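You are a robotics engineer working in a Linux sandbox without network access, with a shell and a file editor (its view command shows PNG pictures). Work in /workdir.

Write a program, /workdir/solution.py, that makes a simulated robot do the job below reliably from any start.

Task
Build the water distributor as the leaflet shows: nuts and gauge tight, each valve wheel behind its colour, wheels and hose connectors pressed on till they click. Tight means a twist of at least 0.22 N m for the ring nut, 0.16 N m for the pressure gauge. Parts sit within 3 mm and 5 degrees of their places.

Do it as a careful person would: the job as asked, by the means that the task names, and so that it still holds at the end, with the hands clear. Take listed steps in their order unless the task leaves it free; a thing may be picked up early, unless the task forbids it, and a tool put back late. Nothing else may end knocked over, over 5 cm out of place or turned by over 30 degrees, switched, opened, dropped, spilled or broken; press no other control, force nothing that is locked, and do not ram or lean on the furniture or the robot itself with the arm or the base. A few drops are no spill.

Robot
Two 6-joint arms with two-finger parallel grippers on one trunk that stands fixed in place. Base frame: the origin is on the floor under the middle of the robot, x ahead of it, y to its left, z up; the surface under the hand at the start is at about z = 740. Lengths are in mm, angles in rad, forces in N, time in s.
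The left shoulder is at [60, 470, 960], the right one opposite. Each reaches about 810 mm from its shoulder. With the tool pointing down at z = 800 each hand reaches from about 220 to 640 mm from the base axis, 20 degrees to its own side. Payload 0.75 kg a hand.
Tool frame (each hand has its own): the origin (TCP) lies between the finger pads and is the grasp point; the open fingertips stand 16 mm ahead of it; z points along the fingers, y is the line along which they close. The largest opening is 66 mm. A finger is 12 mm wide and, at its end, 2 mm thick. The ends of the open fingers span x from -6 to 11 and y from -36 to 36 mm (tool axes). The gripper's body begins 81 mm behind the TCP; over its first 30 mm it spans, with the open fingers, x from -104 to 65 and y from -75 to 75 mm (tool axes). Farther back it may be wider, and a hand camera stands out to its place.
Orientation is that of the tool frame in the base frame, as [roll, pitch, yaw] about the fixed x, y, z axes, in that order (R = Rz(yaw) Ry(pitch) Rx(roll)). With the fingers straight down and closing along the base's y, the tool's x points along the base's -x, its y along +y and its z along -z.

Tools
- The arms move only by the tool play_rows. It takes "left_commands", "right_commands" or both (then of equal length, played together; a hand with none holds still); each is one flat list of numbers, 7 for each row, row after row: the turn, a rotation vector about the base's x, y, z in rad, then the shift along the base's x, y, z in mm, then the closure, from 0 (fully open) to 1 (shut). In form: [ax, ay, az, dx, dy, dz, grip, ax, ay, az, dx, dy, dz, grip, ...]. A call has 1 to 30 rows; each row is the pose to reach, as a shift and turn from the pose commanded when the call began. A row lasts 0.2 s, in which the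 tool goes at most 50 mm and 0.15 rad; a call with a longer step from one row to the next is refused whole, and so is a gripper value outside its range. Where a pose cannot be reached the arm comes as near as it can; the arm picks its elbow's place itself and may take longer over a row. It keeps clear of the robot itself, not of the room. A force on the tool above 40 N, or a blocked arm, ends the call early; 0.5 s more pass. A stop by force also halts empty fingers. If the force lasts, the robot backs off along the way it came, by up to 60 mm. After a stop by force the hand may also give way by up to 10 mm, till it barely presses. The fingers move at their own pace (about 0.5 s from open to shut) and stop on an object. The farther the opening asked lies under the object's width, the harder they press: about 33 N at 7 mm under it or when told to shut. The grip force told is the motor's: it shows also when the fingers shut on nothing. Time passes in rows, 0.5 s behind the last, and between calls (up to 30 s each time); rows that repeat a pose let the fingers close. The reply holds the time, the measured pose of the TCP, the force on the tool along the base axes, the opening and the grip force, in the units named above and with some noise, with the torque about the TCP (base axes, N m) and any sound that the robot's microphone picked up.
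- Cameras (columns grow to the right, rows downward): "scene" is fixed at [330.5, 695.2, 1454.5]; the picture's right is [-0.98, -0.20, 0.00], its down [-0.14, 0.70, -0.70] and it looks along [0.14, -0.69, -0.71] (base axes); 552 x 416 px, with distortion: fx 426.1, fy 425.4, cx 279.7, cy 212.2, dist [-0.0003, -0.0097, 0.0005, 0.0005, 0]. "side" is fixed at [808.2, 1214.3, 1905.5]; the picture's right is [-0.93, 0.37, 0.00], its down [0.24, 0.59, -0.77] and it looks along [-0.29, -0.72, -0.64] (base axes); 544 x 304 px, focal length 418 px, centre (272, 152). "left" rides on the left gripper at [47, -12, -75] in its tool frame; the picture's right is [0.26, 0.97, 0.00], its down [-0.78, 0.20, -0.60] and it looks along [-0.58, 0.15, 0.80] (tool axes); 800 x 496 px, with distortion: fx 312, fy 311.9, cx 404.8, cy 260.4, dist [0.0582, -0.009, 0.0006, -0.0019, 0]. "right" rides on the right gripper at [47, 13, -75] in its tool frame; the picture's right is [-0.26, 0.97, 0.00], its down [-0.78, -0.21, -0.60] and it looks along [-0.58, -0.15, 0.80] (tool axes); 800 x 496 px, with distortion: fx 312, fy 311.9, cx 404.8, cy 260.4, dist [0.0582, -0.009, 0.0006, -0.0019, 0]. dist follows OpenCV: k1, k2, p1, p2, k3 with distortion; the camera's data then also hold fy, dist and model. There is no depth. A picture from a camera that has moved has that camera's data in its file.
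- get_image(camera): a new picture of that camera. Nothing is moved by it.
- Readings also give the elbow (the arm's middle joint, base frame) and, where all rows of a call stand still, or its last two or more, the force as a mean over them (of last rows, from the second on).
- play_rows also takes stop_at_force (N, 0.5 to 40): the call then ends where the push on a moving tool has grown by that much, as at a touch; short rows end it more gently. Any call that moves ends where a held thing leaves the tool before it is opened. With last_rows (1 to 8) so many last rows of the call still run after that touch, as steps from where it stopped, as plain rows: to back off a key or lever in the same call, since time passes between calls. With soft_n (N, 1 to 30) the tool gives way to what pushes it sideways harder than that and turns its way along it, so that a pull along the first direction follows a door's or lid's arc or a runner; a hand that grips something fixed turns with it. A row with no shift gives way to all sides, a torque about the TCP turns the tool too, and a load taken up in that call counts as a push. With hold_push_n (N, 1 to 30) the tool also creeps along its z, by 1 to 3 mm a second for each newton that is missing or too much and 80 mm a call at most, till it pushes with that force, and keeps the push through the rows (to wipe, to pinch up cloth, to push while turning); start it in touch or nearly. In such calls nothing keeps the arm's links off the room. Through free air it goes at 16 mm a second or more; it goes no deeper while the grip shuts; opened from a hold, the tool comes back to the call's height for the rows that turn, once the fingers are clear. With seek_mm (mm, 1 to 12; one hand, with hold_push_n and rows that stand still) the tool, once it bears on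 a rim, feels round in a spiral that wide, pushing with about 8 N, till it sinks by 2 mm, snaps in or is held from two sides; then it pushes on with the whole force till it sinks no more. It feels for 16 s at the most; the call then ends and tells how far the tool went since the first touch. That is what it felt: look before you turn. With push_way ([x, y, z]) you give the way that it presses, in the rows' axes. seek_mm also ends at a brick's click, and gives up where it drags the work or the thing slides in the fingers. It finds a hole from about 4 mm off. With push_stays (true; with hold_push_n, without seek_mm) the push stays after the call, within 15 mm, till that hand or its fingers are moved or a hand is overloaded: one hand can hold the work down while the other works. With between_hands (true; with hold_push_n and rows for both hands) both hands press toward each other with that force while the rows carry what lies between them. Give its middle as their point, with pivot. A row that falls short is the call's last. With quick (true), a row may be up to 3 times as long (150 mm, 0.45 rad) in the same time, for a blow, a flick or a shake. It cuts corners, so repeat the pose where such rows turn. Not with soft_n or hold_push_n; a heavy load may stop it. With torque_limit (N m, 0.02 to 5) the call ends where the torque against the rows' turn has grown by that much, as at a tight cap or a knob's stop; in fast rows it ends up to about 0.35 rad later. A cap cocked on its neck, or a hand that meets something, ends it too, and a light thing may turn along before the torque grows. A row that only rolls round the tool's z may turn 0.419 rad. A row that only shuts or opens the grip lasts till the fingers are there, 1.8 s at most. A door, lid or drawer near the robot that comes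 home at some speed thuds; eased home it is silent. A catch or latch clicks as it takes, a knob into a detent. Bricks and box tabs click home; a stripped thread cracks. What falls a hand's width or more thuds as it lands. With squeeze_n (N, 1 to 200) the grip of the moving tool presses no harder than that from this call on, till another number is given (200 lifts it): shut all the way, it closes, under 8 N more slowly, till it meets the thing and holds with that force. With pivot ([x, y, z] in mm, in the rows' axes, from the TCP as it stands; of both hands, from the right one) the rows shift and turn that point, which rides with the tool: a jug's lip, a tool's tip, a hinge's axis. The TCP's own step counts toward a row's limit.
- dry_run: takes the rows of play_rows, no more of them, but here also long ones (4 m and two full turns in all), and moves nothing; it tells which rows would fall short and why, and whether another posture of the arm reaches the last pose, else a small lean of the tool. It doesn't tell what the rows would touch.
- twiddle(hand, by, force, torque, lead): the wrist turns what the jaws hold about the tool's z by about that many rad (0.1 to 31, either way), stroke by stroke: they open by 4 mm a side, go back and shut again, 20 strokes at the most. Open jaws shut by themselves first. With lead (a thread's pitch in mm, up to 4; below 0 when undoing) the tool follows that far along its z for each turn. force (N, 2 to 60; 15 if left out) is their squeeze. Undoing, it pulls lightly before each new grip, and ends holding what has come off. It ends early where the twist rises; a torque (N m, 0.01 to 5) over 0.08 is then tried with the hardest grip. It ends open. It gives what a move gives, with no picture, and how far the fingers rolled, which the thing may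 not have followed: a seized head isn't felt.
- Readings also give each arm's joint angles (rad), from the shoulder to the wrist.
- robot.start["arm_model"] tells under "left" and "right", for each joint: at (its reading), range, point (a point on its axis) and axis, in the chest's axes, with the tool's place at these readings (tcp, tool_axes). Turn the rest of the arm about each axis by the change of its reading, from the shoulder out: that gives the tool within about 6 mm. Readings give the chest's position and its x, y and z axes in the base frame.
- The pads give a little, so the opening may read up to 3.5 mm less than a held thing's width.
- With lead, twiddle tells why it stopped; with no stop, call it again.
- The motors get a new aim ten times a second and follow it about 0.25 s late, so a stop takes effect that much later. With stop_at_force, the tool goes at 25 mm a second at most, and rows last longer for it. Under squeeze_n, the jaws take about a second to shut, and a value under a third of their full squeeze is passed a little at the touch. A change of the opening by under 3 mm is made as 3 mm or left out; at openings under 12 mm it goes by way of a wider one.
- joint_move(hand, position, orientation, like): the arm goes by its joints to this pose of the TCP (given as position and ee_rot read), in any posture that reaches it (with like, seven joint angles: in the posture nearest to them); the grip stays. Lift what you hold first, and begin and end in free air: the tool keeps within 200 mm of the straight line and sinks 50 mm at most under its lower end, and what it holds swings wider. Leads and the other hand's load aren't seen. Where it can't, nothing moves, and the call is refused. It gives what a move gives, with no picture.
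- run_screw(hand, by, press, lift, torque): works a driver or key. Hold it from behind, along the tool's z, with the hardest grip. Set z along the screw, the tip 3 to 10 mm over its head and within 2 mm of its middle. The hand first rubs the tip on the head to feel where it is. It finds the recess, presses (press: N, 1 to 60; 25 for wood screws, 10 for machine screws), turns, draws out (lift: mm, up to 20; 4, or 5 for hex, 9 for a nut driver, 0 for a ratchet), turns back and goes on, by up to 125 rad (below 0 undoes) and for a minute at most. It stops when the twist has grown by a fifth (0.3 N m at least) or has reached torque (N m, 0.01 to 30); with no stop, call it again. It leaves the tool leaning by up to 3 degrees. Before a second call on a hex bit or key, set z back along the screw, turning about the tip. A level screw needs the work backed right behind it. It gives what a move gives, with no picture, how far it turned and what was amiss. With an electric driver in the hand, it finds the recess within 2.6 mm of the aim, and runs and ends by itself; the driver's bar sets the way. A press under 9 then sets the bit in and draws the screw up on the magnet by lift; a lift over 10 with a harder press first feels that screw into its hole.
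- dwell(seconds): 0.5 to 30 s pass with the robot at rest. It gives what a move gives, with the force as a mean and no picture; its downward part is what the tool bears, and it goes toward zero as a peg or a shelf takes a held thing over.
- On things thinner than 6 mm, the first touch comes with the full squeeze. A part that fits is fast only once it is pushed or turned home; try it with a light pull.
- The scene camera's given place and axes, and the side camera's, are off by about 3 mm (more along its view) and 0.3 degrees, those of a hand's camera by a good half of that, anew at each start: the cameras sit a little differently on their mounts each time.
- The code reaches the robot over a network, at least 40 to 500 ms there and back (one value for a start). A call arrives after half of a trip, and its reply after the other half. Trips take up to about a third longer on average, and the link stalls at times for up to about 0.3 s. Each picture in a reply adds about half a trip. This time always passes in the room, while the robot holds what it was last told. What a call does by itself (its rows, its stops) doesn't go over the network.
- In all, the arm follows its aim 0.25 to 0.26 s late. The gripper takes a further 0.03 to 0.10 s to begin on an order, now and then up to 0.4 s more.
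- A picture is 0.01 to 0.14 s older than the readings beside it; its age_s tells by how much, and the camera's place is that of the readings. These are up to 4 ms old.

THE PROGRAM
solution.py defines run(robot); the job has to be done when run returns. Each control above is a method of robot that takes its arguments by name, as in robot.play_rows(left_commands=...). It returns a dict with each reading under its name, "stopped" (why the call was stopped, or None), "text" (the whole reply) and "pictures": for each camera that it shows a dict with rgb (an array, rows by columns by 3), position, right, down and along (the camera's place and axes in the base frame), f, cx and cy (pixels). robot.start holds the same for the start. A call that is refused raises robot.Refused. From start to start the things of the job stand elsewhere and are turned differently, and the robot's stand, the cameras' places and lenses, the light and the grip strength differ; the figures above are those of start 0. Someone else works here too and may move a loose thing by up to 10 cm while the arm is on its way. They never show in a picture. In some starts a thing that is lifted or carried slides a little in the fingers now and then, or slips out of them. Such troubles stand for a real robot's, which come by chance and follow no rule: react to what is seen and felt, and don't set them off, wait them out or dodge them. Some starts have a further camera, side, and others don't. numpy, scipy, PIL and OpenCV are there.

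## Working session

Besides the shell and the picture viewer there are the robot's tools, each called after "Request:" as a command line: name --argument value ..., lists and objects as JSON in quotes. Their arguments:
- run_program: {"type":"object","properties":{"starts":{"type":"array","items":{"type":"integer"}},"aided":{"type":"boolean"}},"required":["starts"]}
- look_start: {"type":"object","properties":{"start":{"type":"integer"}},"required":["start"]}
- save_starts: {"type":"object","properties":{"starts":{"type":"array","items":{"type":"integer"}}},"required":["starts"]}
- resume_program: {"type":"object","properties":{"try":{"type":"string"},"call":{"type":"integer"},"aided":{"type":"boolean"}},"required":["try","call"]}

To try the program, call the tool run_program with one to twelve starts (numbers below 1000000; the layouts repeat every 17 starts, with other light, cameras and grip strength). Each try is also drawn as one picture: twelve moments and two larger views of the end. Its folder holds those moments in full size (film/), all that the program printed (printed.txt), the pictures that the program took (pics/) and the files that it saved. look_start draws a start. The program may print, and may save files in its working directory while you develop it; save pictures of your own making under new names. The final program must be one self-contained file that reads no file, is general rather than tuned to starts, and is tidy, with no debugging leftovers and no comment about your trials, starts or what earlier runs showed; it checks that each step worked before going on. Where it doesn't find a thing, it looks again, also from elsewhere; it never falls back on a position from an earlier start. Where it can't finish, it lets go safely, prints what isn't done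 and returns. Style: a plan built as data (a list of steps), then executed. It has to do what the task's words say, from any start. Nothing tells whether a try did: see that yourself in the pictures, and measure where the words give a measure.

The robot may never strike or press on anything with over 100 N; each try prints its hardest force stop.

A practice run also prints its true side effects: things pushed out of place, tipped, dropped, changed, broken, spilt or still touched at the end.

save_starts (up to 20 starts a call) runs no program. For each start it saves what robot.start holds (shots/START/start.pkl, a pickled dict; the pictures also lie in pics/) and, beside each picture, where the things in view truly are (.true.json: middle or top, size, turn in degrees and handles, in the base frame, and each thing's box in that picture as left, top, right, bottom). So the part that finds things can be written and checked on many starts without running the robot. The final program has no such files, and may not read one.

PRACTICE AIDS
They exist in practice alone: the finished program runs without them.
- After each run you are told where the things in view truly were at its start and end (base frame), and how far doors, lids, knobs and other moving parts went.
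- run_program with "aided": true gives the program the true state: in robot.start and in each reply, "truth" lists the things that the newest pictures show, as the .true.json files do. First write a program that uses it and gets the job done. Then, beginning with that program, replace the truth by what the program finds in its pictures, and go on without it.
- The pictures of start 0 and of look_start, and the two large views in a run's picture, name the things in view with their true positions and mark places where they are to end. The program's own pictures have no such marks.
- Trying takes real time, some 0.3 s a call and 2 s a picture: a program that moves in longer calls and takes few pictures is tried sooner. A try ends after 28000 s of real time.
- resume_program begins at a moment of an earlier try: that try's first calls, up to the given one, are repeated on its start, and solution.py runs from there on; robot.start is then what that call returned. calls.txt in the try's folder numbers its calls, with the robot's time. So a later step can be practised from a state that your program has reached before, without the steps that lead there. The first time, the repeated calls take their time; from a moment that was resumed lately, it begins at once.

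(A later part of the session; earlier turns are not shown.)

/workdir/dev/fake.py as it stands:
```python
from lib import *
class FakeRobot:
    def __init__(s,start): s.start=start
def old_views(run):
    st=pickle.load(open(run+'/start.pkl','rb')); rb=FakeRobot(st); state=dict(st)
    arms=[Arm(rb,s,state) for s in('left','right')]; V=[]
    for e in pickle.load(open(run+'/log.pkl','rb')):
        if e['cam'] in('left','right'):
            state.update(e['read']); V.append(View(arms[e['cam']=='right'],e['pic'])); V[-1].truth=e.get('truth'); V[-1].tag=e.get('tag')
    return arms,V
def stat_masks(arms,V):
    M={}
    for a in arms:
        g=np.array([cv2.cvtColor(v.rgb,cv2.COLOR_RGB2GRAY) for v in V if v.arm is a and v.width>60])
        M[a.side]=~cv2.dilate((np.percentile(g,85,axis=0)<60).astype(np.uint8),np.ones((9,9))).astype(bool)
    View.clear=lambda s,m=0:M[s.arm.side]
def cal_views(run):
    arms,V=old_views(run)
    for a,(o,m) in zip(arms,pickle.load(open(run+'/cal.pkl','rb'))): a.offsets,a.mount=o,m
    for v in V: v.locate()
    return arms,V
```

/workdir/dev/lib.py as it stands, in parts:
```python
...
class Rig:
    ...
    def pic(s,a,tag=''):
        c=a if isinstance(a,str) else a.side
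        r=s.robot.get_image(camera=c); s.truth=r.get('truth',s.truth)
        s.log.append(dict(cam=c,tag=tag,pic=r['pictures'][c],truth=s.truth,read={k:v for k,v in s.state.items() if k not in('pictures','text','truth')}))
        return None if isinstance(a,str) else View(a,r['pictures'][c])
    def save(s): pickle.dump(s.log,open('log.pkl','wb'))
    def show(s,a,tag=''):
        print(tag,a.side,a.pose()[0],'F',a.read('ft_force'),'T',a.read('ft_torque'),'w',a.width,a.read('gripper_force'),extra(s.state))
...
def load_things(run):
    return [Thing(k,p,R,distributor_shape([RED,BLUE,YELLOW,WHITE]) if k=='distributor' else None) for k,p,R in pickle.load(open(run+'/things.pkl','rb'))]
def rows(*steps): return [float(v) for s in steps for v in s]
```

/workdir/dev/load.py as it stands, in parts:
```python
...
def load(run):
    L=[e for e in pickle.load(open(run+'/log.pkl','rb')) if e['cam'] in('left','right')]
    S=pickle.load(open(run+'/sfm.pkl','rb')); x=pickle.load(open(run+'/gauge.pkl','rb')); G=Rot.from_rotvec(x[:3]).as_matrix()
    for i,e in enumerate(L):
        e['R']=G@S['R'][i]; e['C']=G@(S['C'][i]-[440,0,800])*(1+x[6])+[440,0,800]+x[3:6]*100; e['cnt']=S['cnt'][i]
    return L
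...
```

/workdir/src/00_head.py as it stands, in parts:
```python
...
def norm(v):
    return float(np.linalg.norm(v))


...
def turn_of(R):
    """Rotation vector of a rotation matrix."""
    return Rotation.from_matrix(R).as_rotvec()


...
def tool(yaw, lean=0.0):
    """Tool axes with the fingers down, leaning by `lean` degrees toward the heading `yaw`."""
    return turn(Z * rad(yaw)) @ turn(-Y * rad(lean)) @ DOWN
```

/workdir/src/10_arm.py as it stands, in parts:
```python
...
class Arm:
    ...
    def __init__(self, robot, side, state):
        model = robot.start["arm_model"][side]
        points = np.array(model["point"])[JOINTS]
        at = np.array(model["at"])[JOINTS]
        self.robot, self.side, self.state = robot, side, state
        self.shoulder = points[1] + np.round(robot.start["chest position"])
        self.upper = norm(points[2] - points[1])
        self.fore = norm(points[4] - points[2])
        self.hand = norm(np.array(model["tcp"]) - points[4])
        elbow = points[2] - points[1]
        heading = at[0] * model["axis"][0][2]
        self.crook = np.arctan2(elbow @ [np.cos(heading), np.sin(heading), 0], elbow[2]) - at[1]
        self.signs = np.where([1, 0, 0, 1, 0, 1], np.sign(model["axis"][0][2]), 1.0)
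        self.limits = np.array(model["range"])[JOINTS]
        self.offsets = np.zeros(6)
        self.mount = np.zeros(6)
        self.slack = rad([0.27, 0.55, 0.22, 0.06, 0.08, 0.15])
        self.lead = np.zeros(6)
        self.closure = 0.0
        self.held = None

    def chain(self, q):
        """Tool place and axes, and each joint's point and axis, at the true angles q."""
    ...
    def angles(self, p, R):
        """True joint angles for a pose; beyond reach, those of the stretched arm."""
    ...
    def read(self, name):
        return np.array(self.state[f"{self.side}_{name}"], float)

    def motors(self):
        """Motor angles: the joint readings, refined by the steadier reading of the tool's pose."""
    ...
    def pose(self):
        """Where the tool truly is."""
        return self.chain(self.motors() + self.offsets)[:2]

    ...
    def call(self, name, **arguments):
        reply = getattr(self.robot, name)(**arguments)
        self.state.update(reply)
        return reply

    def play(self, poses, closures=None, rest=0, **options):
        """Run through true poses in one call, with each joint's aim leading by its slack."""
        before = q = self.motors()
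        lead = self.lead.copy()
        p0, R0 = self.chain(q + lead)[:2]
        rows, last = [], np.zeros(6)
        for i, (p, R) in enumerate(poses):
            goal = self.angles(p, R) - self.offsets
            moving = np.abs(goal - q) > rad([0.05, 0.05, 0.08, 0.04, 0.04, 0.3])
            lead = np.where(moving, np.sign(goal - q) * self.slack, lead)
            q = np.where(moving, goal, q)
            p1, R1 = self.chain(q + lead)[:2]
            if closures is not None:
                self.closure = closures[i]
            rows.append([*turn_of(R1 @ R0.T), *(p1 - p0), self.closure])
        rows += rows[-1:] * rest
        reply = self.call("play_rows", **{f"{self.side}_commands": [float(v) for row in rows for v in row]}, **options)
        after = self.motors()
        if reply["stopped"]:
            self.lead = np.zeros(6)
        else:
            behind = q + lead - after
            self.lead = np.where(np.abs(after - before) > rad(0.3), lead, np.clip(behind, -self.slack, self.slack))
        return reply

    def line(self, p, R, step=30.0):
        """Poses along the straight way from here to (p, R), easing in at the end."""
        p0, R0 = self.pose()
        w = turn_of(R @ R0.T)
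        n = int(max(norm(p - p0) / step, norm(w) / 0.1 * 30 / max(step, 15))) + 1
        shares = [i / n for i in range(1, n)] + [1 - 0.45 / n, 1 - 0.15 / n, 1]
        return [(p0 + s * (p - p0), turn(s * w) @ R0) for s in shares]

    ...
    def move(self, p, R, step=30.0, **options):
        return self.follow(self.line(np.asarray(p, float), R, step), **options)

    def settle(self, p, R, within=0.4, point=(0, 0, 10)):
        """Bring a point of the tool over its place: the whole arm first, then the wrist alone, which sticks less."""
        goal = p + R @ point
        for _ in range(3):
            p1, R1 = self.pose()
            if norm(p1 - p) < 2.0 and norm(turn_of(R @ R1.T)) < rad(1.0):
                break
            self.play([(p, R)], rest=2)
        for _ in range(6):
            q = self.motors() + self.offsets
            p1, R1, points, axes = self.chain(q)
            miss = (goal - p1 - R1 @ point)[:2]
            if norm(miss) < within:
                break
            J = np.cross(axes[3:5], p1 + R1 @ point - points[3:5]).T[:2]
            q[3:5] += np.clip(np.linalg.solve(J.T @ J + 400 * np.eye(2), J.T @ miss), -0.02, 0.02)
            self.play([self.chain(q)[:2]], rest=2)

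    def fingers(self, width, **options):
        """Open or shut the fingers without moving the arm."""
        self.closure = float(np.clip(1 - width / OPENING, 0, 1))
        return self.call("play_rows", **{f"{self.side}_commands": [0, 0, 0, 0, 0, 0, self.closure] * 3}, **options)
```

View /workdir/tmp/a.png

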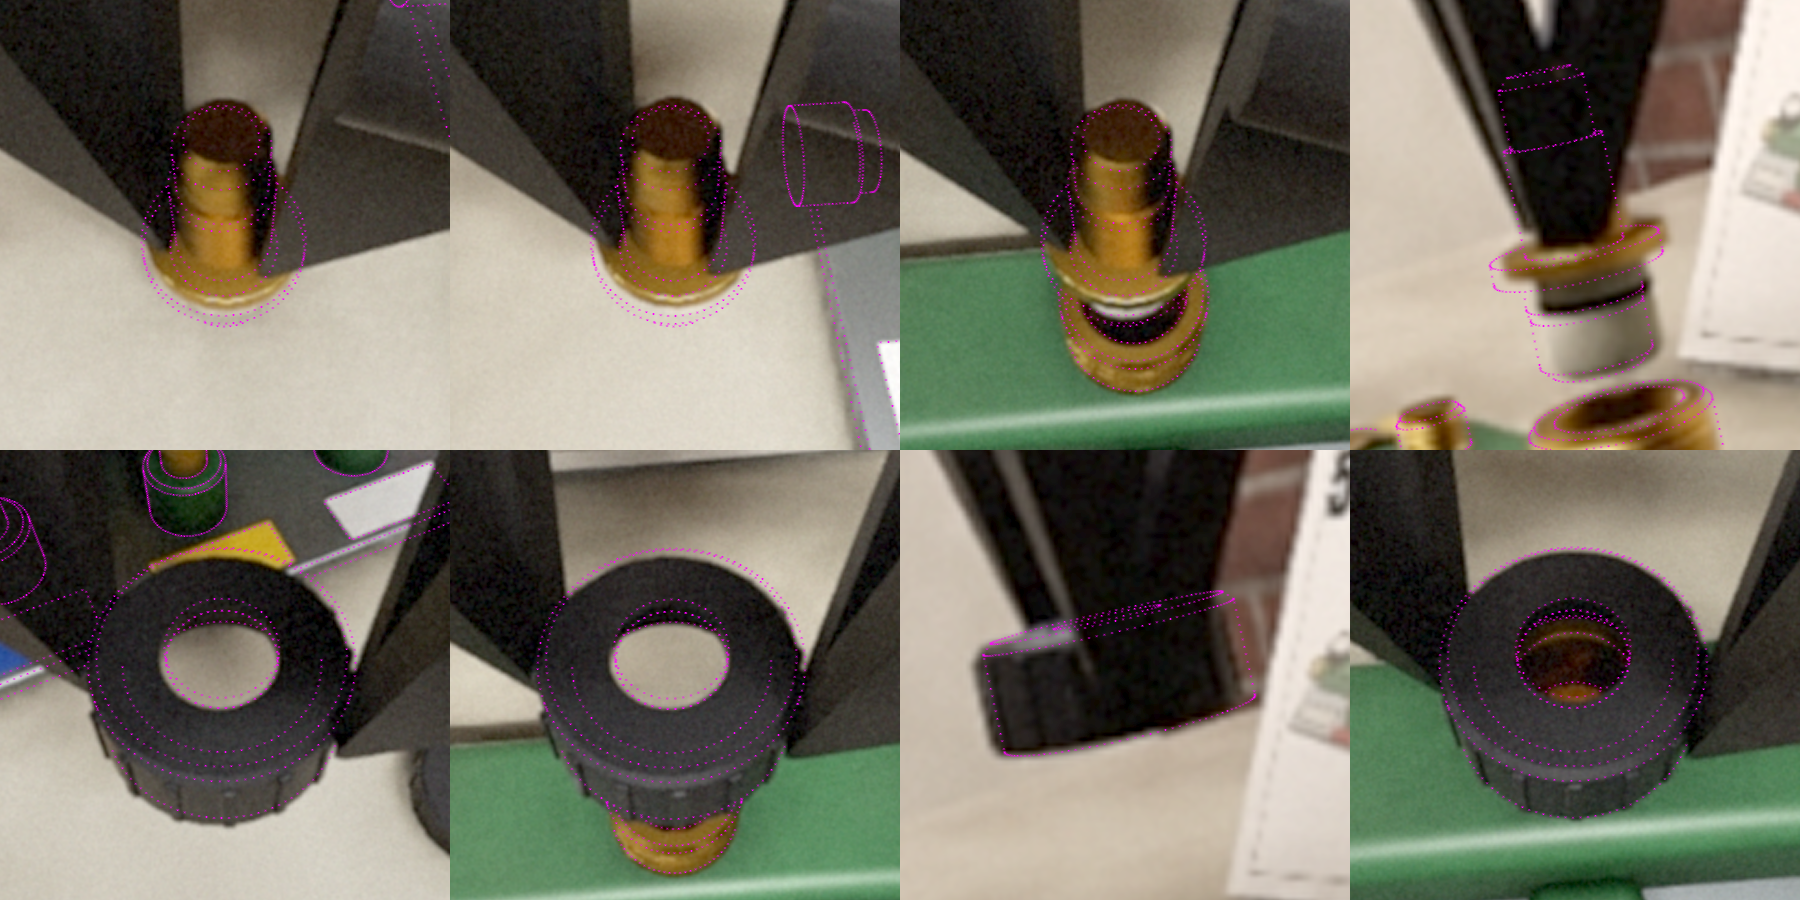

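```bash
cd /workdir && cat > solution.py <<'EOF'
import sys; sys.path.insert(0,'/workdir/dev')
from lib import *
def run(robot):
    G=Rig(robot); L,R=G.arms
    A=L; A.move([480,140,880],tool(-20)); 
    aim=A.motors(); base=aim.copy(); log=[]
    def go(qs,rest=0):
        nonlocal aim
        p0,R0=A.chain(aim)[:2]; rr=[]
        for q in qs+qs[-1:]*rest:
            p,Rr=A.chain(q)[:2]; rr.append([*turn_of(Rr@R0.T),*(p-p0),0])
        r=A.call('play_rows',left_commands=rows(*rr)); aim=qs[-1]; q=A.motors()
        log.append((aim,q,A.read('ft_force'),A.read('ft_torque'),r['clock']))
        if r['stopped']: print('STOP',r['stopped'])
        return np.degrees(q-base)
    for j in range(6):
        e=np.eye(6)[j]*rad(1); out=[]
        go([base-e*1.5,base-e*2],2)
        seq=np.r_[np.arange(-1,1,.1),np.arange(1,-1.51,-.1)]
        for s in seq: out.append(go([base+e*s],2)[j])
        print('joint',j); print(np.array(out)); print(' rep',end='')
        for s in (0,0,.05,.1,.15,.2,0): print(' %.3f'%(go([base+e*(s-2.2)]*3+[base+e*s],2)[j]-s),end='')
        print(' | back',end='')
        for s in (0,0,.05,.1): print(' %.3f'%(go([base+e*(s+2.2)]*3+[base+e*s],2)[j]-s),end='')
        print(' | others',go([base],2))
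    pickle.dump(log,open('id.pkl','wb'))
EOF
```

```text
(no output)
```

Request:
run_program --starts '[5]' --aided true

```text
start 5: the program ran to its end; ended at 600 s after 355 calls; force stops 0; side effects: none; picture: runs/011_start5/film.png
truly, at the start (base frame, mm): water distributor middle [444.0, 48.0, 767.0], turned -91.0 degrees; valve insert middle [429.0, 484.0, 761.0], turned 47.0 degrees; valve insert middle [567.0, 24.0, 761.0], turned 123.0 degrees; valve insert middle [265.0, 235.0, 761.0], turned 138.0 degrees; valve insert middle [427.0, 263.0, 761.0], turned 41.0 degrees; ring nut middle [313.0, 19.0, 747.0], turned 46.0 degrees; ring nut middle [296.0, -45.0, 747.0], turned -83.0 degrees; ring nut middle [399.0, -173.0, 747.0], turned -109.0 degrees; ring nut middle [305.0, -141.0, 747.0], turned -57.0 degrees; pressure gauge middle [298.0, 315.0, 755.0], turned -59.0 degrees; red valve wheel middle [500.0, 386.0, 749.0], turned -59.0 degrees; blue valve wheel middle [373.0, 304.0, 749.0], turned 6.0 degrees; yellow valve wheel middle [519.0, 287.0, 749.0], turned -117.0 degrees; white valve wheel middle [309.0, 389.0, 749.0], turned -74.0 degrees; hose connector middle [550.0, -69.0, 762.0], turned -85.0 degrees; hose connector middle [361.0, -295.0, 762.0], turned -74.0 degrees
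truly, at the end (base frame, mm): water distributor middle [444.0, 48.0, 767.0], turned -91.0 degrees; valve insert middle [429.0, 484.0, 761.0], turned 47.0 degrees; valve insert middle [567.0, 24.0, 761.0], turned 123.0 degrees; valve insert middle [265.0, 235.0, 761.0], turned 138.0 degrees; valve insert middle [427.0, 263.0, 761.0], turned 41.0 degrees; ring nut middle [313.0, 19.0, 747.0], turned 46.0 degrees; ring nut middle [296.0, -45.0, 747.0], turned -83.0 degrees; ring nut middle [399.0, -173.0, 747.0], turned -109.0 degrees; ring nut middle [305.0, -141.0, 747.0], turned -57.0 degrees; pressure gauge middle [298.0, 315.0, 755.0], turned -59.0 degrees; red valve wheel middle [500.0, 386.0, 749.0], turned -59.0 degrees; blue valve wheel middle [373.0, 304.0, 749.0], turned 6.0 degrees; yellow valve wheel middle [519.0, 287.0, 749.0], turned -117.0 degrees; white valve wheel middle [309.0, 389.0, 749.0], turned -74.0 degrees; hose connector middle [550.0, -69.0, 762.0], turned -85.0 degrees; hose connector middle [361.0, -295.0, 762.0], turned -74.0 degrees
```

```bash
cd /workdir && cat $(ls -d runs/* | tail -1)/out.txt
```

```text
joint 0
[-1.06 -0.99 -0.9  -0.78 -0.63 -0.61 -0.23 -0.22 -0.17 -0.07 -0.02  0.08  0.18  0.37  0.42  0.47  0.6   0.65  0.77  0.79  0.95  0.95  0.97  0.96  0.96  0.97  0.96  0.96  0.96  0.89  0.74  0.72  0.57
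  0.4   0.35  0.27  0.12  0.12  0.01 -0.02 -0.07 -0.32 -0.4  -0.48 -0.62 -0.68]
 rep 0.388 0.475 0.245 0.271 0.190 0.208 0.101 | back 0.399 0.715 0.572 0.693 | others [ 0.76  0.17 -0.2  -0.06 -0.1  -0.3 ]
joint 1
[-0.36 -0.32 -0.31 -0.31 -0.31 -0.32 -0.32 -0.32 -0.32 -0.06 -0.05 -0.06 -0.06  0.26  0.26  0.26  0.31  0.63  0.66  0.67  0.66  0.66  0.67  0.66  0.66  0.66  0.68  0.69  0.7   0.7   0.67  0.67  0.68
  0.67  0.67  0.66  0.7   0.68  0.67  0.67  0.69  0.37  0.37  0.38  0.37 -0.13]
 rep 0.025 -0.231 -0.091 -0.053 -0.246 -0.063 -0.269 | back 1.841 1.741 1.699 1.723 | others [ 0.69  1.81 -0.18 -0.08 -0.18 -0.08]
joint 2
[-1.82 -1.82 -1.3  -1.11 -1.02 -0.72 -0.72 -0.71 -0.71 -0.47 -0.43 -0.04 -0.01 -0.01  0.17  0.2   0.2   0.46  0.7   1.01  1.01  1.    1.    0.91  0.92  0.97  0.72  0.34  0.21  0.22  0.18  0.18 -0.3
 -0.29 -0.29 -0.34 -0.34 -0.73 -0.73 -0.89 -0.89 -0.85 -0.85 -1.32 -1.85 -1.82]
 rep -0.625 -0.528 -0.646 -0.169 -0.466 -0.682 -0.813 | back 0.501 0.387 -0.481 0.183 | others [ 0.67  1.14  0.1  -0.16 -0.37  0.01]
joint 3
[-1.29 -1.29 -1.29 -0.99 -0.78 -0.78 -0.57 -0.57 -0.57 -0.32 -0.33 -0.33 -0.15 -0.15 -0.15  0.6   0.6   0.6   0.6   0.6   0.76  0.76  0.76  0.72  0.71  0.71  0.71  0.71  0.71 -0.02 -0.02  0.    0.
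  0.   -0.17 -0.39 -0.36 -0.52 -0.52 -0.68 -0.68 -0.68 -1.32 -1.37 -1.37 -1.37]
 rep -0.260 -0.190 -0.192 -0.169 -0.218 -0.186 -0.176 | back -0.007 0.099 0.057 -0.125 | others [ 0.66  1.12 -0.23  0.   -0.5  -0.13]
joint 4
[-1.48 -1.49 -1.49 -1.49 -1.7  -0.73 -0.73 -0.8  -0.94 -0.99 -0.91 -0.91 -0.09 -0.1  -0.1  -0.1   0.2   0.2   0.2   0.15  0.15  0.15  0.15  0.15  0.22  0.22  0.38  0.38 -0.37 -0.37 -0.36 -0.37 -0.37
 -0.29 -0.59 -0.88 -0.88 -0.79 -1.08 -1.08 -1.46 -1.46 -1.82 -1.86 -1.85 -1.85]
 rep -0.514 -0.665 -0.622 -0.604 -0.670 -0.725 -0.416 | back -0.394 0.169 -0.370 -0.171 | others [ 0.67  1.12 -0.32 -0.19 -0.07 -0.07]
joint 5
[-1.48 -1.48 -1.48 -0.98 -0.98 -0.98 -0.98 -0.98 -0.43 -0.43 -0.43 -0.43 -0.43 -0.   -0.   -0.   -0.   -0.   -0.    0.73  0.73  0.73  0.73  0.72  0.72  0.72  0.72  0.72  0.14  0.14  0.14  0.14  0.14
 -0.1  -0.1  -0.1  -0.1  -0.7  -0.7  -0.7  -0.7  -0.7  -1.26 -1.26 -1.26 -1.26]
 rep -0.278 -0.088 -0.205 -0.530 -0.439 -0.397 -0.706 | back 0.226 -0.045 -0.052 0.087 | others [ 0.65  1.11 -0.39 -0.08 -0.27  0.19]
```

```bash
cd /workdir && cat > tmp/t6.py <<'EOF'
import sys; sys.path.insert(0,'/workdir/dev')
from fake import *
import matplotlib; matplotlib.use('Agg'); import matplotlib.pyplot as plt
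run='runs/011_start5'
st=pickle.load(open(run+'/start.pkl','rb')); A=Arm(FakeRobot(st),'left',dict(st))
L=pickle.load(open(run+'/id.pkl','rb'))
aim=np.array([l[0] for l in L]); q=np.array([l[1] for l in L]); base=np.median(aim,0)
tau=[]
for l in L:
    p,R,P,Ax=A.chain(l[1]); tau.append(np.cross(Ax,p-P)@l[2]/1000+Ax@l[3])
tau=np.array(tau)
f,ax=plt.subplots(6,1,figsize=(20,14))
for j in range(6):
    ax[j].plot(np.degrees(aim[:,j]-base[j]),'k-',lw=.6); ax[j].plot(np.degrees(q[:,j]-base[j]),'b.-',ms=4); ax[j].plot(-tau[:,j]/np.abs(tau[:,j]).max(),'r-',lw=.6); ax[j].grid(); ax[j].set_ylabel('max tau %.2f'%np.abs(tau[:,j]).max())
plt.tight_layout(); plt.savefig('tmp/a.png',dpi=90)
print(np.degrees(base))
EOF
python tmp/t6.py
```

```text
Traceback (most recent call last):
  File "/workdir/tmp/t6.py", line 3, in <module>
    import matplotlib; matplotlib.use('Agg'); import matplotlib.pyplot as plt
    ^^^^^^^^^^^^^^^^^
ModuleNotFoundError: No module named 'matplotlib'
```

View /workdir/tmp/a.png

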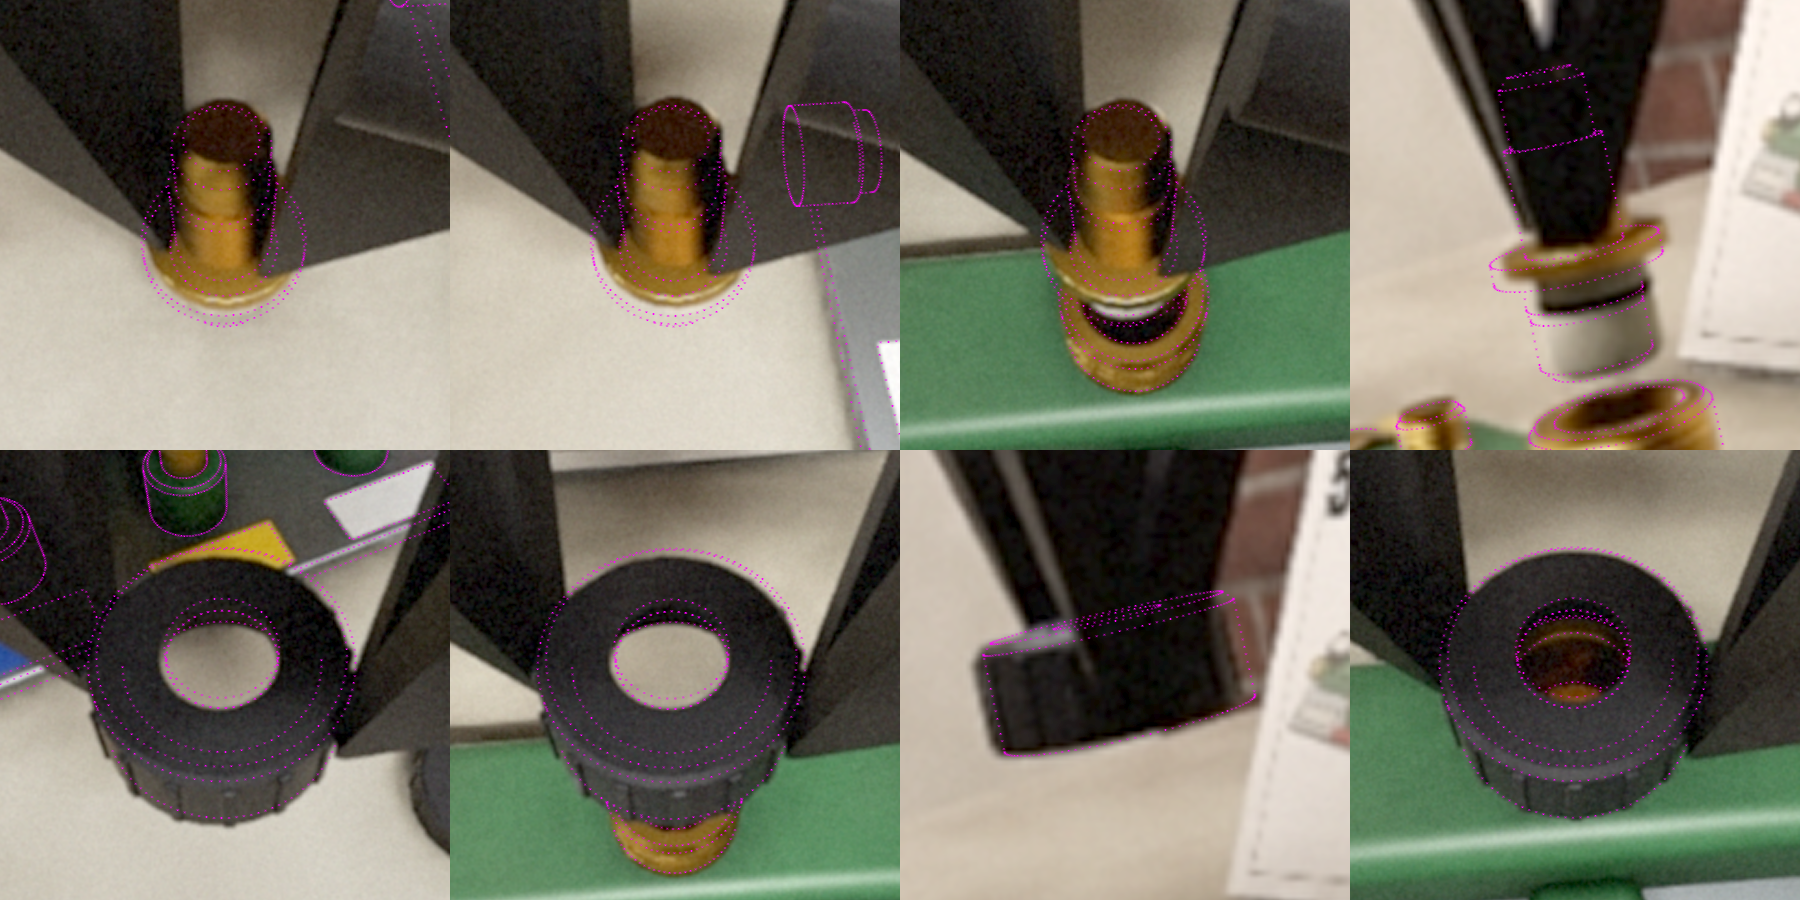

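```bash
cd /workdir && cat > dev/plot.py <<'EOF'
import cv2,numpy as np
COL=[(0,0,0),(255,0,0),(0,0,255),(0,150,0),(200,0,200),(0,160,220)]
def plot(panels,out='/workdir/tmp/a.png',w=1800,h=210):
    ims=[]
    for name,series in panels:
        im=np.full((h,w,3),255,np.uint8); lo=min(np.min(s) for s in series); hi=max(np.max(s) for s in series)+1e-9
        Y=lambda v:(h-8-(np.asarray(v)-lo)/(hi-lo)*(h-16))
        st=10**np.floor(np.log10((hi-lo)/2)); st*=1 if (hi-lo)/st<8 else 2
        for g in np.arange(np.ceil(lo/st)*st,hi,st): cv2.line(im,(40,int(Y(g))),(w,int(Y(g))),(220,220,220)); cv2.putText(im,'%g'%round(g,4),(0,int(Y(g))+4),0,.35,(0,0,0))
        for s,c in zip(series,COL):
            P=np.c_[40+np.arange(len(s))/max(len(s)-1,1)*(w-50),Y(s)].astype(np.int32); cv2.polylines(im,[P],False,c,1,cv2.LINE_AA)
            if len(s)<400:
                for p in P: cv2.circle(im,tuple(p),1,c,-1)
        cv2.putText(im,name,(50,14),0,.5,(0,0,0)); im[-1]=0; ims.append(im)
    cv2.imwrite(out,np.vstack(ims))
EOF
cat > tmp/t6.py <<'EOF'
import sys; sys.path.insert(0,'/workdir/dev')
from fake import *
from plot import plot
run='runs/011_start5'
st=pickle.load(open(run+'/start.pkl','rb')); A=Arm(FakeRobot(st),'left',dict(st))
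L=pickle.load(open(run+'/id.pkl','rb'))
aim=np.array([l[0] for l in L]); q=np.array([l[1] for l in L]); base=np.median(aim,0)
tau=[]
for l in L:
    p,R,P,Ax=A.chain(l[1]); tau.append(np.cross(Ax,p-P)@l[2]/1000+Ax@l[3])
tau=np.array(tau)
plot([('joint %d aim(black) q(blue) -tau/%.2f(red)'%(j,np.abs(tau[:,j]).max()),[np.degrees(aim[:,j]-base[j]),np.degrees(q[:,j]-base[j]),-tau[:,j]/np.abs(tau[:,j]).max()]) for j in range(6)])
print(np.degrees(base))
EOF
python tmp/t6.py
```

```text
[37.9  41.15 62.7   0.19 76.97 18.31]
```

View /workdir/tmp/a.png

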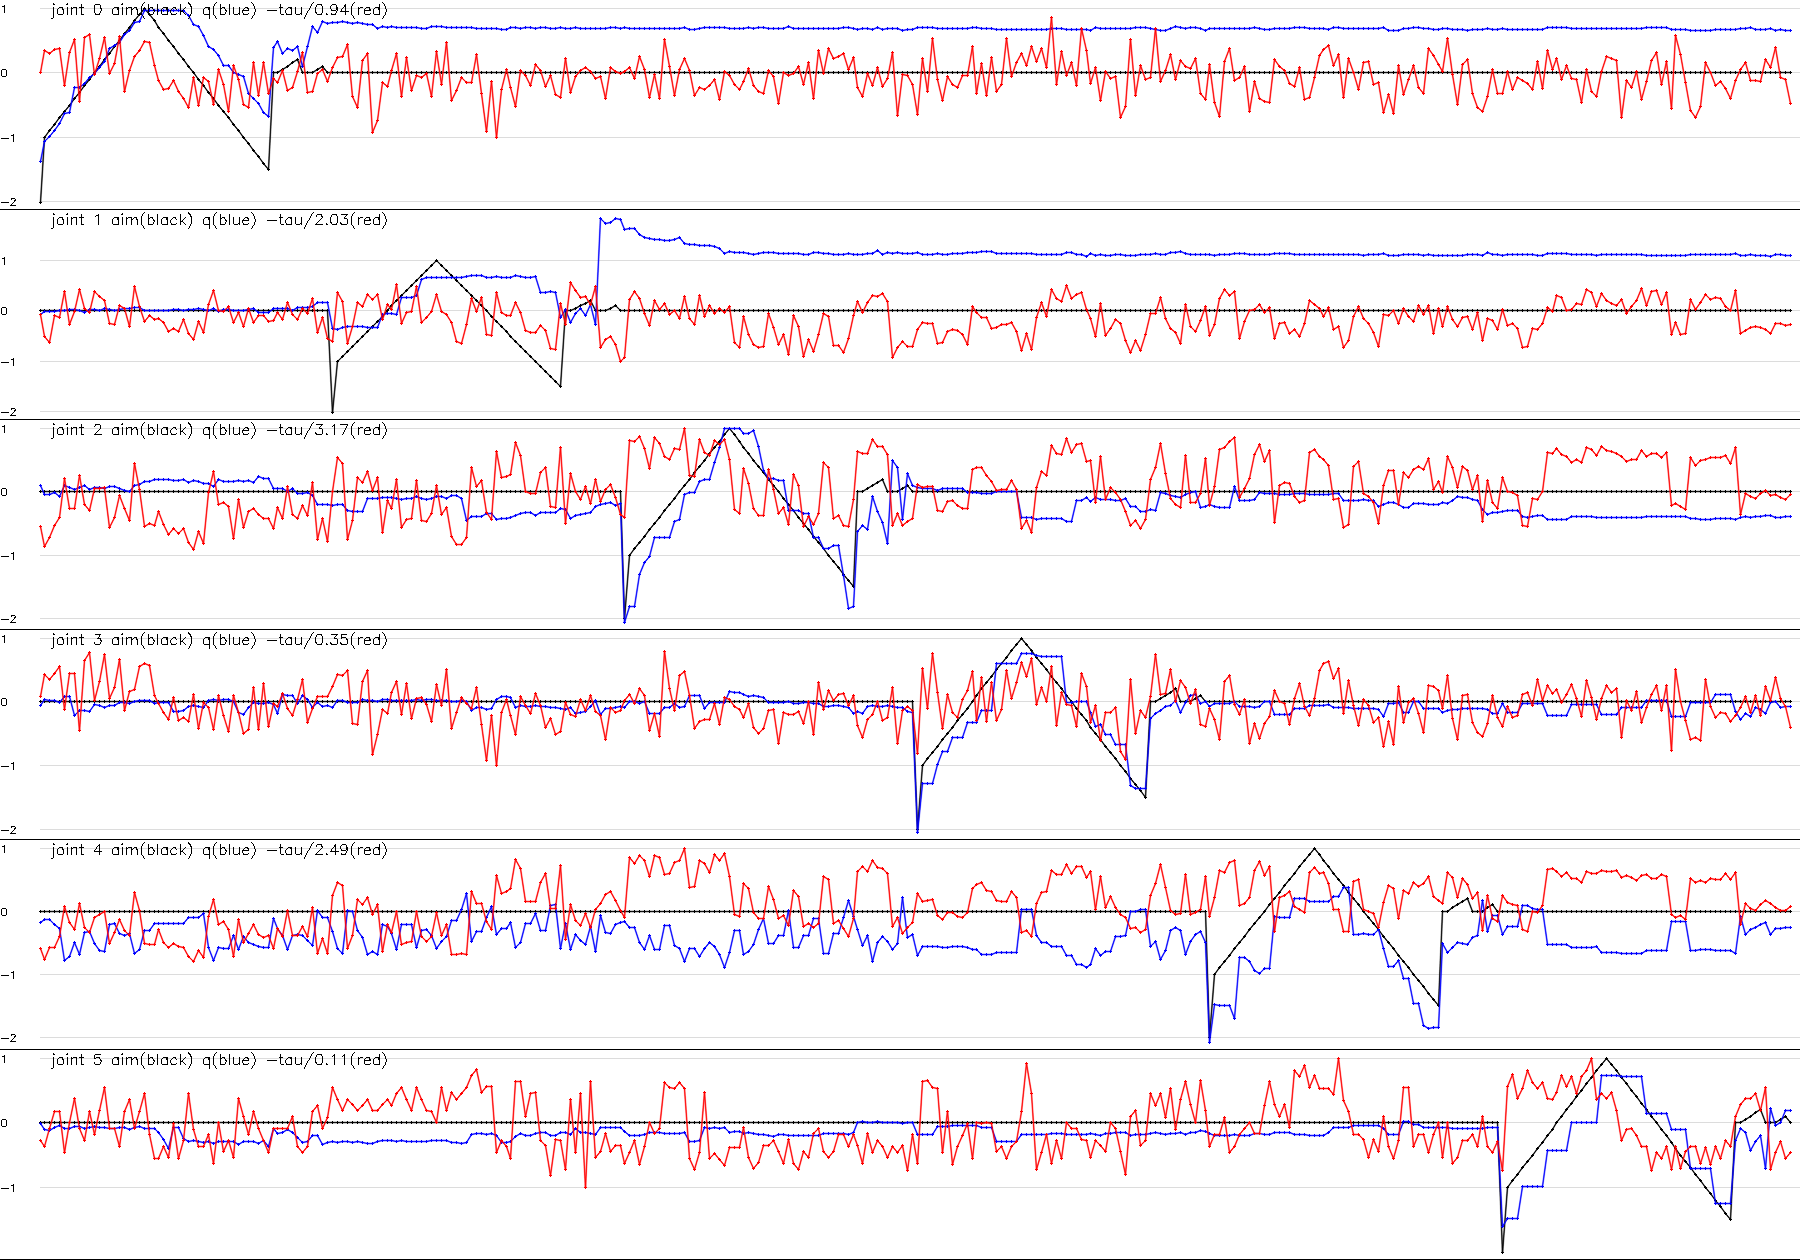

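```bash
cd /workdir && cat > solution.py <<'EOF'
import sys; sys.path.insert(0,'/workdir/dev')
from lib import *
def run(robot):
    G=Rig(robot); L,R=G.arms
    A=L; A.move([400,250,900],tool(-20)); 
    aim=A.motors(); base=aim.copy(); log=[]
    def go(qs,rest=0,**o):
        nonlocal aim
        p0,R0=A.chain(aim)[:2]; rr=[]
        for q in qs+qs[-1:]*rest:
            p,Rr=A.chain(q)[:2]; rr.append([*turn_of(Rr@R0.T),*(p-p0),0])
        r=A.call('play_rows',left_commands=rows(*rr),**o); aim=qs[-1]; q=A.motors()
        if r['stopped']: print('STOP',r['stopped'])
        return np.degrees(q-base)
    e=rad([1.6,-2.6,1.8,1.5,2,2])
    def series(name,f,n=10):
        o=np.array([f() for i in range(n)]); P=np.array([A.chain(base+rad(x))[0]-A.chain(base)[0] for x in o])
        print(name,'mean',o.mean(0),'sd',o.std(0),'tcp sd',P.std(0)); print('   q4',o[:,4],'q0',o[:,0]); log.append((name,o))
    series('plain rest2',lambda:go([base+e]*3+[base],2),16)
    series('plain rest0',lambda:go([base+e]*3+[base],0))
    series('plain rest8',lambda:go([base+e]*3+[base],8))
    series('eased',lambda:go([base+e]*3+[base+e*s for s in(.7,.4,.2,.1,.05,.02,0)],2))
    series('two calls',lambda:(go([base+e]*2),go([base],2))[1])
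    series('stopforce',lambda:go([base+e]*3+[base],2,stop_at_force=30))
    series('quick',lambda:go([base+e]*3+[base],2,quick=True))
    series('torque',lambda:go([base+e]*3+[base],2,torque_limit=4))
    series('soft',lambda:go([base+e]*3+[base],2,soft_n=30))
    def jm():
        go([base+e]*2); p,Rr=A.chain(base)[:2]; A.call('joint_move',hand='left',position=[float(x) for x in p],orientation=[float(x) for x in Rotation.from_matrix(Rr).as_euler('xyz')])
        nonlocal aim; aim=base
        return np.degrees(A.motors()-base)
    series('joint_move',jm)
    print(A.state['text'])
    series('still',lambda:go([base],2))
    pickle.dump(log,open('id.pkl','wb'))
EOF
```

```text
(no output)
```

Request:
run_program --starts '[5]' --aided true

```text
start 5: the program ran to its end; ended at 295 s after 137 calls; force stops 0; side effects: none; picture: runs/012_start5/film.png
truly, at the start (base frame, mm): water distributor middle [444.0, 48.0, 767.0], turned -91.0 degrees; valve insert middle [429.0, 484.0, 761.0], turned 47.0 degrees; valve insert middle [567.0, 24.0, 761.0], turned 123.0 degrees; valve insert middle [265.0, 235.0, 761.0], turned 138.0 degrees; valve insert middle [427.0, 263.0, 761.0], turned 41.0 degrees; ring nut middle [313.0, 19.0, 747.0], turned 46.0 degrees; ring nut middle [296.0, -45.0, 747.0], turned -83.0 degrees; ring nut middle [399.0, -173.0, 747.0], turned -109.0 degrees; ring nut middle [305.0, -141.0, 747.0], turned -57.0 degrees; pressure gauge middle [298.0, 315.0, 755.0], turned -59.0 degrees; red valve wheel middle [500.0, 386.0, 749.0], turned -59.0 degrees; blue valve wheel middle [373.0, 304.0, 749.0], turned 6.0 degrees; yellow valve wheel middle [519.0, 287.0, 749.0], turned -117.0 degrees; white valve wheel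 middle [309.0, 389.0, 749.0], turned -74.0 degrees; hose connector middle [550.0, -69.0, 762.0], turned -85.0 degrees; hose connector middle [361.0, -295.0, 762.0], turned -74.0 degrees
truly, at the end (base frame, mm): water distributor middle [444.0, 48.0, 767.0], turned -91.0 degrees; valve insert middle [429.0, 484.0, 761.0], turned 47.0 degrees; valve insert middle [567.0, 24.0, 761.0], turned 123.0 degrees; valve insert middle [265.0, 235.0, 761.0], turned 138.0 degrees; valve insert middle [427.0, 263.0, 761.0], turned 41.0 degrees; ring nut middle [313.0, 19.0, 747.0], turned 46.0 degrees; ring nut middle [296.0, -45.0, 747.0], turned -83.0 degrees; ring nut middle [399.0, -173.0, 747.0], turned -109.0 degrees; ring nut middle [305.0, -141.0, 747.0], turned -57.0 degrees; pressure gauge middle [298.0, 315.0, 755.0], turned -59.0 degrees; red valve wheel middle [500.0, 386.0, 749.0], turned -59.0 degrees; blue valve wheel middle [373.0, 304.0, 749.0], turned 6.0 degrees; yellow valve wheel middle [519.0, 287.0, 749.0], turned -117.0 degrees; white valve wheel middle [309.0, 389.0, 749.0], turned -74.0 degrees; hose connector middle [550.0, -69.0, 762.0], turned -85.0 degrees; hose connector middle [361.0, -295.0, 762.0], turned -74.0 degrees
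```

```bash
cd /workdir && cat $(ls -d runs/* | tail -1)/out.txt
```

```text
plain rest2 mean [ 0.4  -0.1   0.8   0.36 -0.21 -0.39] sd [0.11 0.11 0.14 0.13 0.12 0.18] tcp sd [0.61 0.69 0.51]
   q4 [-0.14 -0.2  -0.18 -0.1  -0.31 -0.09 -0.29 -0.29 -0.13 -0.16 -0.31 -0.09 -0.43 -0.22 -0.39  0.01] q0 [0.41 0.2  0.42 0.39 0.23 0.32 0.32 0.31 0.41 0.53 0.59 0.42 0.44 0.35 0.49 0.56]
plain rest0 mean [ 0.46 -0.13  0.88  0.39 -0.09 -0.29] sd [0.05 0.11 0.17 0.11 0.19 0.18] tcp sd [0.41 0.45 0.37]
   q4 [ 0.02 -0.21 -0.24  0.05 -0.19 -0.02 -0.39 -0.2   0.31 -0.06] q0 [0.49 0.5  0.5  0.38 0.4  0.46 0.42 0.48 0.43 0.51]
plain rest8 mean [ 0.44 -0.06  0.81  0.25 -0.23 -0.29] sd [0.08 0.11 0.17 0.13 0.13 0.18] tcp sd [0.66 0.43 0.58]
   q4 [-0.35 -0.41 -0.31 -0.03 -0.11 -0.05 -0.35 -0.23 -0.11 -0.31] q0 [0.5  0.53 0.47 0.42 0.28 0.29 0.48 0.42 0.5  0.48]
eased mean [ 0.61 -0.09  0.73  0.27 -0.1  -0.13] sd [0.08 0.07 0.1  0.15 0.11 0.24] tcp sd [0.37 0.23 0.29]
   q4 [-0.01 -0.2  -0.2   0.1  -0.12 -0.   -0.21 -0.13 -0.   -0.22] q0 [0.6  0.58 0.69 0.52 0.6  0.72 0.45 0.6  0.72 0.61]
two calls mean [ 0.49 -0.12  0.8   0.32 -0.14 -0.2 ] sd [0.07 0.1  0.15 0.14 0.14 0.15] tcp sd [0.69 0.33 0.33]
   q4 [-0.12  0.07  0.   -0.23 -0.12  0.04 -0.21 -0.26 -0.4  -0.21] q0 [0.63 0.5  0.5  0.46 0.42 0.4  0.57 0.51 0.47 0.42]
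stopforce mean [ 0.58 -0.03  0.78  0.26 -0.12 -0.09] sd [0.09 0.09 0.12 0.08 0.17 0.23] tcp sd [0.38 0.47 0.65]
   q4 [-0.14 -0.22 -0.56 -0.07  0.    0.11 -0.03 -0.08 -0.1  -0.1 ] q0 [0.74 0.66 0.6  0.51 0.41 0.49 0.57 0.58 0.61 0.69]
quick mean [ 0.57 -0.08  0.74  0.18 -0.15 -0.2 ] sd [0.08 0.15 0.22 0.14 0.17 0.18] tcp sd [0.6  0.33 0.3 ]
   q4 [-0.23 -0.41 -0.33  0.06 -0.02 -0.13 -0.27 -0.28  0.12 -0.02] q0 [0.68 0.68 0.62 0.62 0.66 0.52 0.46 0.5  0.48 0.53]
torque mean [ 0.49 -0.16  0.88  0.35 -0.19 -0.37] sd [0.1  0.07 0.17 0.14 0.18 0.15] tcp sd [0.45 0.57 0.41]
   q4 [-0.05  0.09 -0.24 -0.38 -0.52 -0.2  -0.24  0.08 -0.12 -0.32] q0 [0.54 0.42 0.31 0.43 0.41 0.58 0.66 0.58 0.54 0.42]
soft mean [ 0.55 -0.23  0.93  0.19 -0.24 -0.19] sd [0.1  0.07 0.11 0.18 0.13 0.17] tcp sd [0.27 0.38 0.21]
   q4 [-0.   -0.25 -0.1  -0.31 -0.42 -0.32 -0.22 -0.14 -0.18 -0.43] q0 [0.36 0.62 0.64 0.67 0.68 0.54 0.49 0.51 0.55 0.48]
joint_move mean [0.26 0.25 1.   0.17 0.15 0.09] sd [0.08 0.1  0.14 0.11 0.16 0.15] tcp sd [0.2  0.29 0.23]
   q4 [ 0.01  0.1   0.13  0.5   0.19  0.28  0.19  0.   -0.11  0.23] q0 [0.36 0.29 0.18 0.28 0.19 0.29 0.39 0.19 0.29 0.13]
clock: 278.9
left_position: [391.7, 253.5, 893.9]
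left_ee_rot: [3.141, -0.032, 2.794]
left_ft_force: [-4.7, 1.9, -0.6]
left_ft_torque: [-0.02, 0.1, 0.09]
left_width: 66.0
left_gripper_force: 0.2
left_joint angles: [0.574, 0.269, 0.0, 1.789, 0.009, 1.115, 0.223]
left_elbow: [174.8, 395.8, 1233.1]
right_position: [338.6, -99.7, 1037.7]
right_ee_rot: [-3.124, -0.01, -3.135]
right_ft_force: [-0.6, -0.3, 0.4]
right_ft_torque: [0.04, 0.03, 0.03]
right_width: 66.0
right_gripper_force: 0.1
right_joint angles: [0.927, 0.387, 0.0, 1.108, -0.002, 1.667, 0.918]
right_elbow: [161.0, -335.0, 1215.0]
chest position: [0.0, 0.1, 959.8]
chest axes: [[1.0, 0.0, 0.0], [0.0, 1.0, 0.0], [0.0, 0.0, 1.0]]
still mean [ 0.11  0.33  0.9   0.34  0.24 -0.17] sd [0.   0.   0.01 0.   0.   0.  ] tcp sd [0.04 0.   0.  ]
   q4 [0.24 0.24 0.24 0.24 0.24 0.24 0.24 0.24 0.24 0.24] q0 [0.11 0.11 0.11 0.11 0.11 0.11 0.11 0.11 0.11 0.11]
```

```bash
cd /workdir
python - <<'EOF'
s=open('/workdir/src/10_arm.py').read()
a=s.index('    def play('); b=s.index('    def line(')
s=s[:a]+'''    def slack(self, q):
        """How far each joint's aim leads it while it moves; the shoulder's friction grows with its load."""
        wrist = self.chain(q)[2][3] - self.shoulder
        return rad([0.3, 0.1 + 0.0013 * np.hypot(*wrist[:2]), 0.22, 0.06, 0.08, 0.12])

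    def play(self, poses, closures=None, rest=0, **options):
        """Run through true poses in one call, with each joint's aim leading by its slack."""
        before = q = self.motors()
        lead = np.zeros(6)
        p0, R0 = self.chain(q + self.lead)[:2]
        rows = []
        for i, (p, R) in enumerate(poses):
            goal = self.angles(p, R) - self.offsets
            moving = np.abs(goal - q) > rad([0.06, 0.08, 0.12, 0.05, 0.05, 0.3])
            lead = np.where(moving, np.sign(goal - q) * self.slack(goal), lead)
            q = np.where(moving, goal, q)
            p1, R1 = self.chain(q + lead)[:2]
            if closures is not None:
                self.closure = closures[i]
            rows.append([*turn_of(R1 @ R0.T), *(p1 - p0), self.closure])
        rows += rows[-1:] * rest
        reply = self.call("play_rows", **{f"{self.side}_commands": [float(v) for row in rows for v in row]}, **options)
        after = self.motors()
        self.lead = q + lead - after
        if not reply["stopped"] and np.abs(self.lead - lead).max() < rad(0.8):
            self.lead = np.clip(self.lead, -self.slack(after), self.slack(after))
        return reply

'''+s[b:]
s=s.replace("        self.slack = rad([0.27, 0.55, 0.22, 0.06, 0.08, 0.15])\n","")
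a=s.index('    def settle('); b=s.index('    def fingers(')
s=s[:a]+'''    def settle(self, p, R, within=0.7, tries=6):
        """Aim again and again, till the fingertips rest over their place."""
        for _ in range(tries):
            p1, R1 = self.pose()
            miss = p1 + 10 * R1[:, 2] - p - 10 * R[:, 2]
            if norm(miss * [1, 1, 0.35]) < within and norm(turn_of(R @ R1.T)) < rad(1.0):
                break
            self.play([(p, R)], rest=1)

'''+s[b:]
open('/workdir/src/10_arm.py','w').write(s)
EOF
cat > solution.py <<'EOF'
import sys; sys.path.insert(0,'/workdir/dev')
from lib import *
def run(robot):
    G=Rig(robot,'/workdir/runs/004_start5/cal.pkl'); L,R=G.arms
    T=load_things('/workdir/runs/004_start5'); D=T[0]
    R.move([400,-100,900],tool(60,30)); R.move([420,10,850],tool(65,55))
    def pick(A,c,h,Tl,w):
        p=np.array([c[0],c[1],741.3+h])-Tl[:,0]*2.6
        A.fingers(w+24); A.move(p+[0,0,50],Tl); A.settle(p+[0,0,50],Tl); print('above',A.pose()[0]-p)
        A.move(p,Tl,step=15); print('down',A.pose()[0]-p); A.settle(p,Tl); print('settled',A.pose()[0]-p)
        A.fingers(0); G.show(A,'grip'); A.move(np.r_[p[:2],860],Tl); G.pic(A,'lift')
    def over(A,c,h,Tl):
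        p=c+[0,0,h]-Tl[:,0]*2.6
        A.move(p+[0,0,30],Tl); A.move(p,Tl,step=15); print('over',A.pose()[0]-p); A.settle(p,Tl); print('settled',A.pose()[0]-p,p); G.pic(A,'over'); return p
    def seek(A,n,mm):
        A.call('play_rows',left_commands=[0,0,0,0,0,0,A.closure]*2,hold_push_n=n,seek_mm=mm); G.show(A,'seek %.1f'%A.state['clock']); G.pic(R,'seek'); G.pic(A,'seek')
        A.call('dwell',seconds=1); G.show(A,'dwell')
    Tl=tool(-20)
    pick(L,T[4].p,36,Tl,14)
    p=over(L,D.at(SOCKETS[0])+[1,1.5,0],36+4,Tl); print(L.state['clock'])
    seek(L,10,4)
    L.call('play_rows',left_commands=[0,0,0,0,0,6,1]*3); G.show(L,'ease')
    L.fingers(40); G.show(L,'open'); L.move(p+[0,0,50],Tl); G.pic(R,'in'); G.pic(L,'in')
    R.move([420,-130,900],tool(65,40))
    Tl=tool(-40)
    L.move([380,80,880],Tl)
    pick(L,T[5].p,19,Tl,36)
    L.move([460,116,880],Tl); R.move([420,10,850],tool(65,55))
    Tl=tool(-20)
    p=over(L,D.at(SOCKETS[0]),28+19+4,Tl)
    seek(L,10,4); seek(L,10,4)
    G.save()
    for k in range(2):
        L.call('twiddle',hand='left',by=6.0,force=15,torque=0.3,lead=3); G.show(L,'twiddle'); G.pic(R,'tw')
    G.save()
EOF
```

```text
(no output)
```

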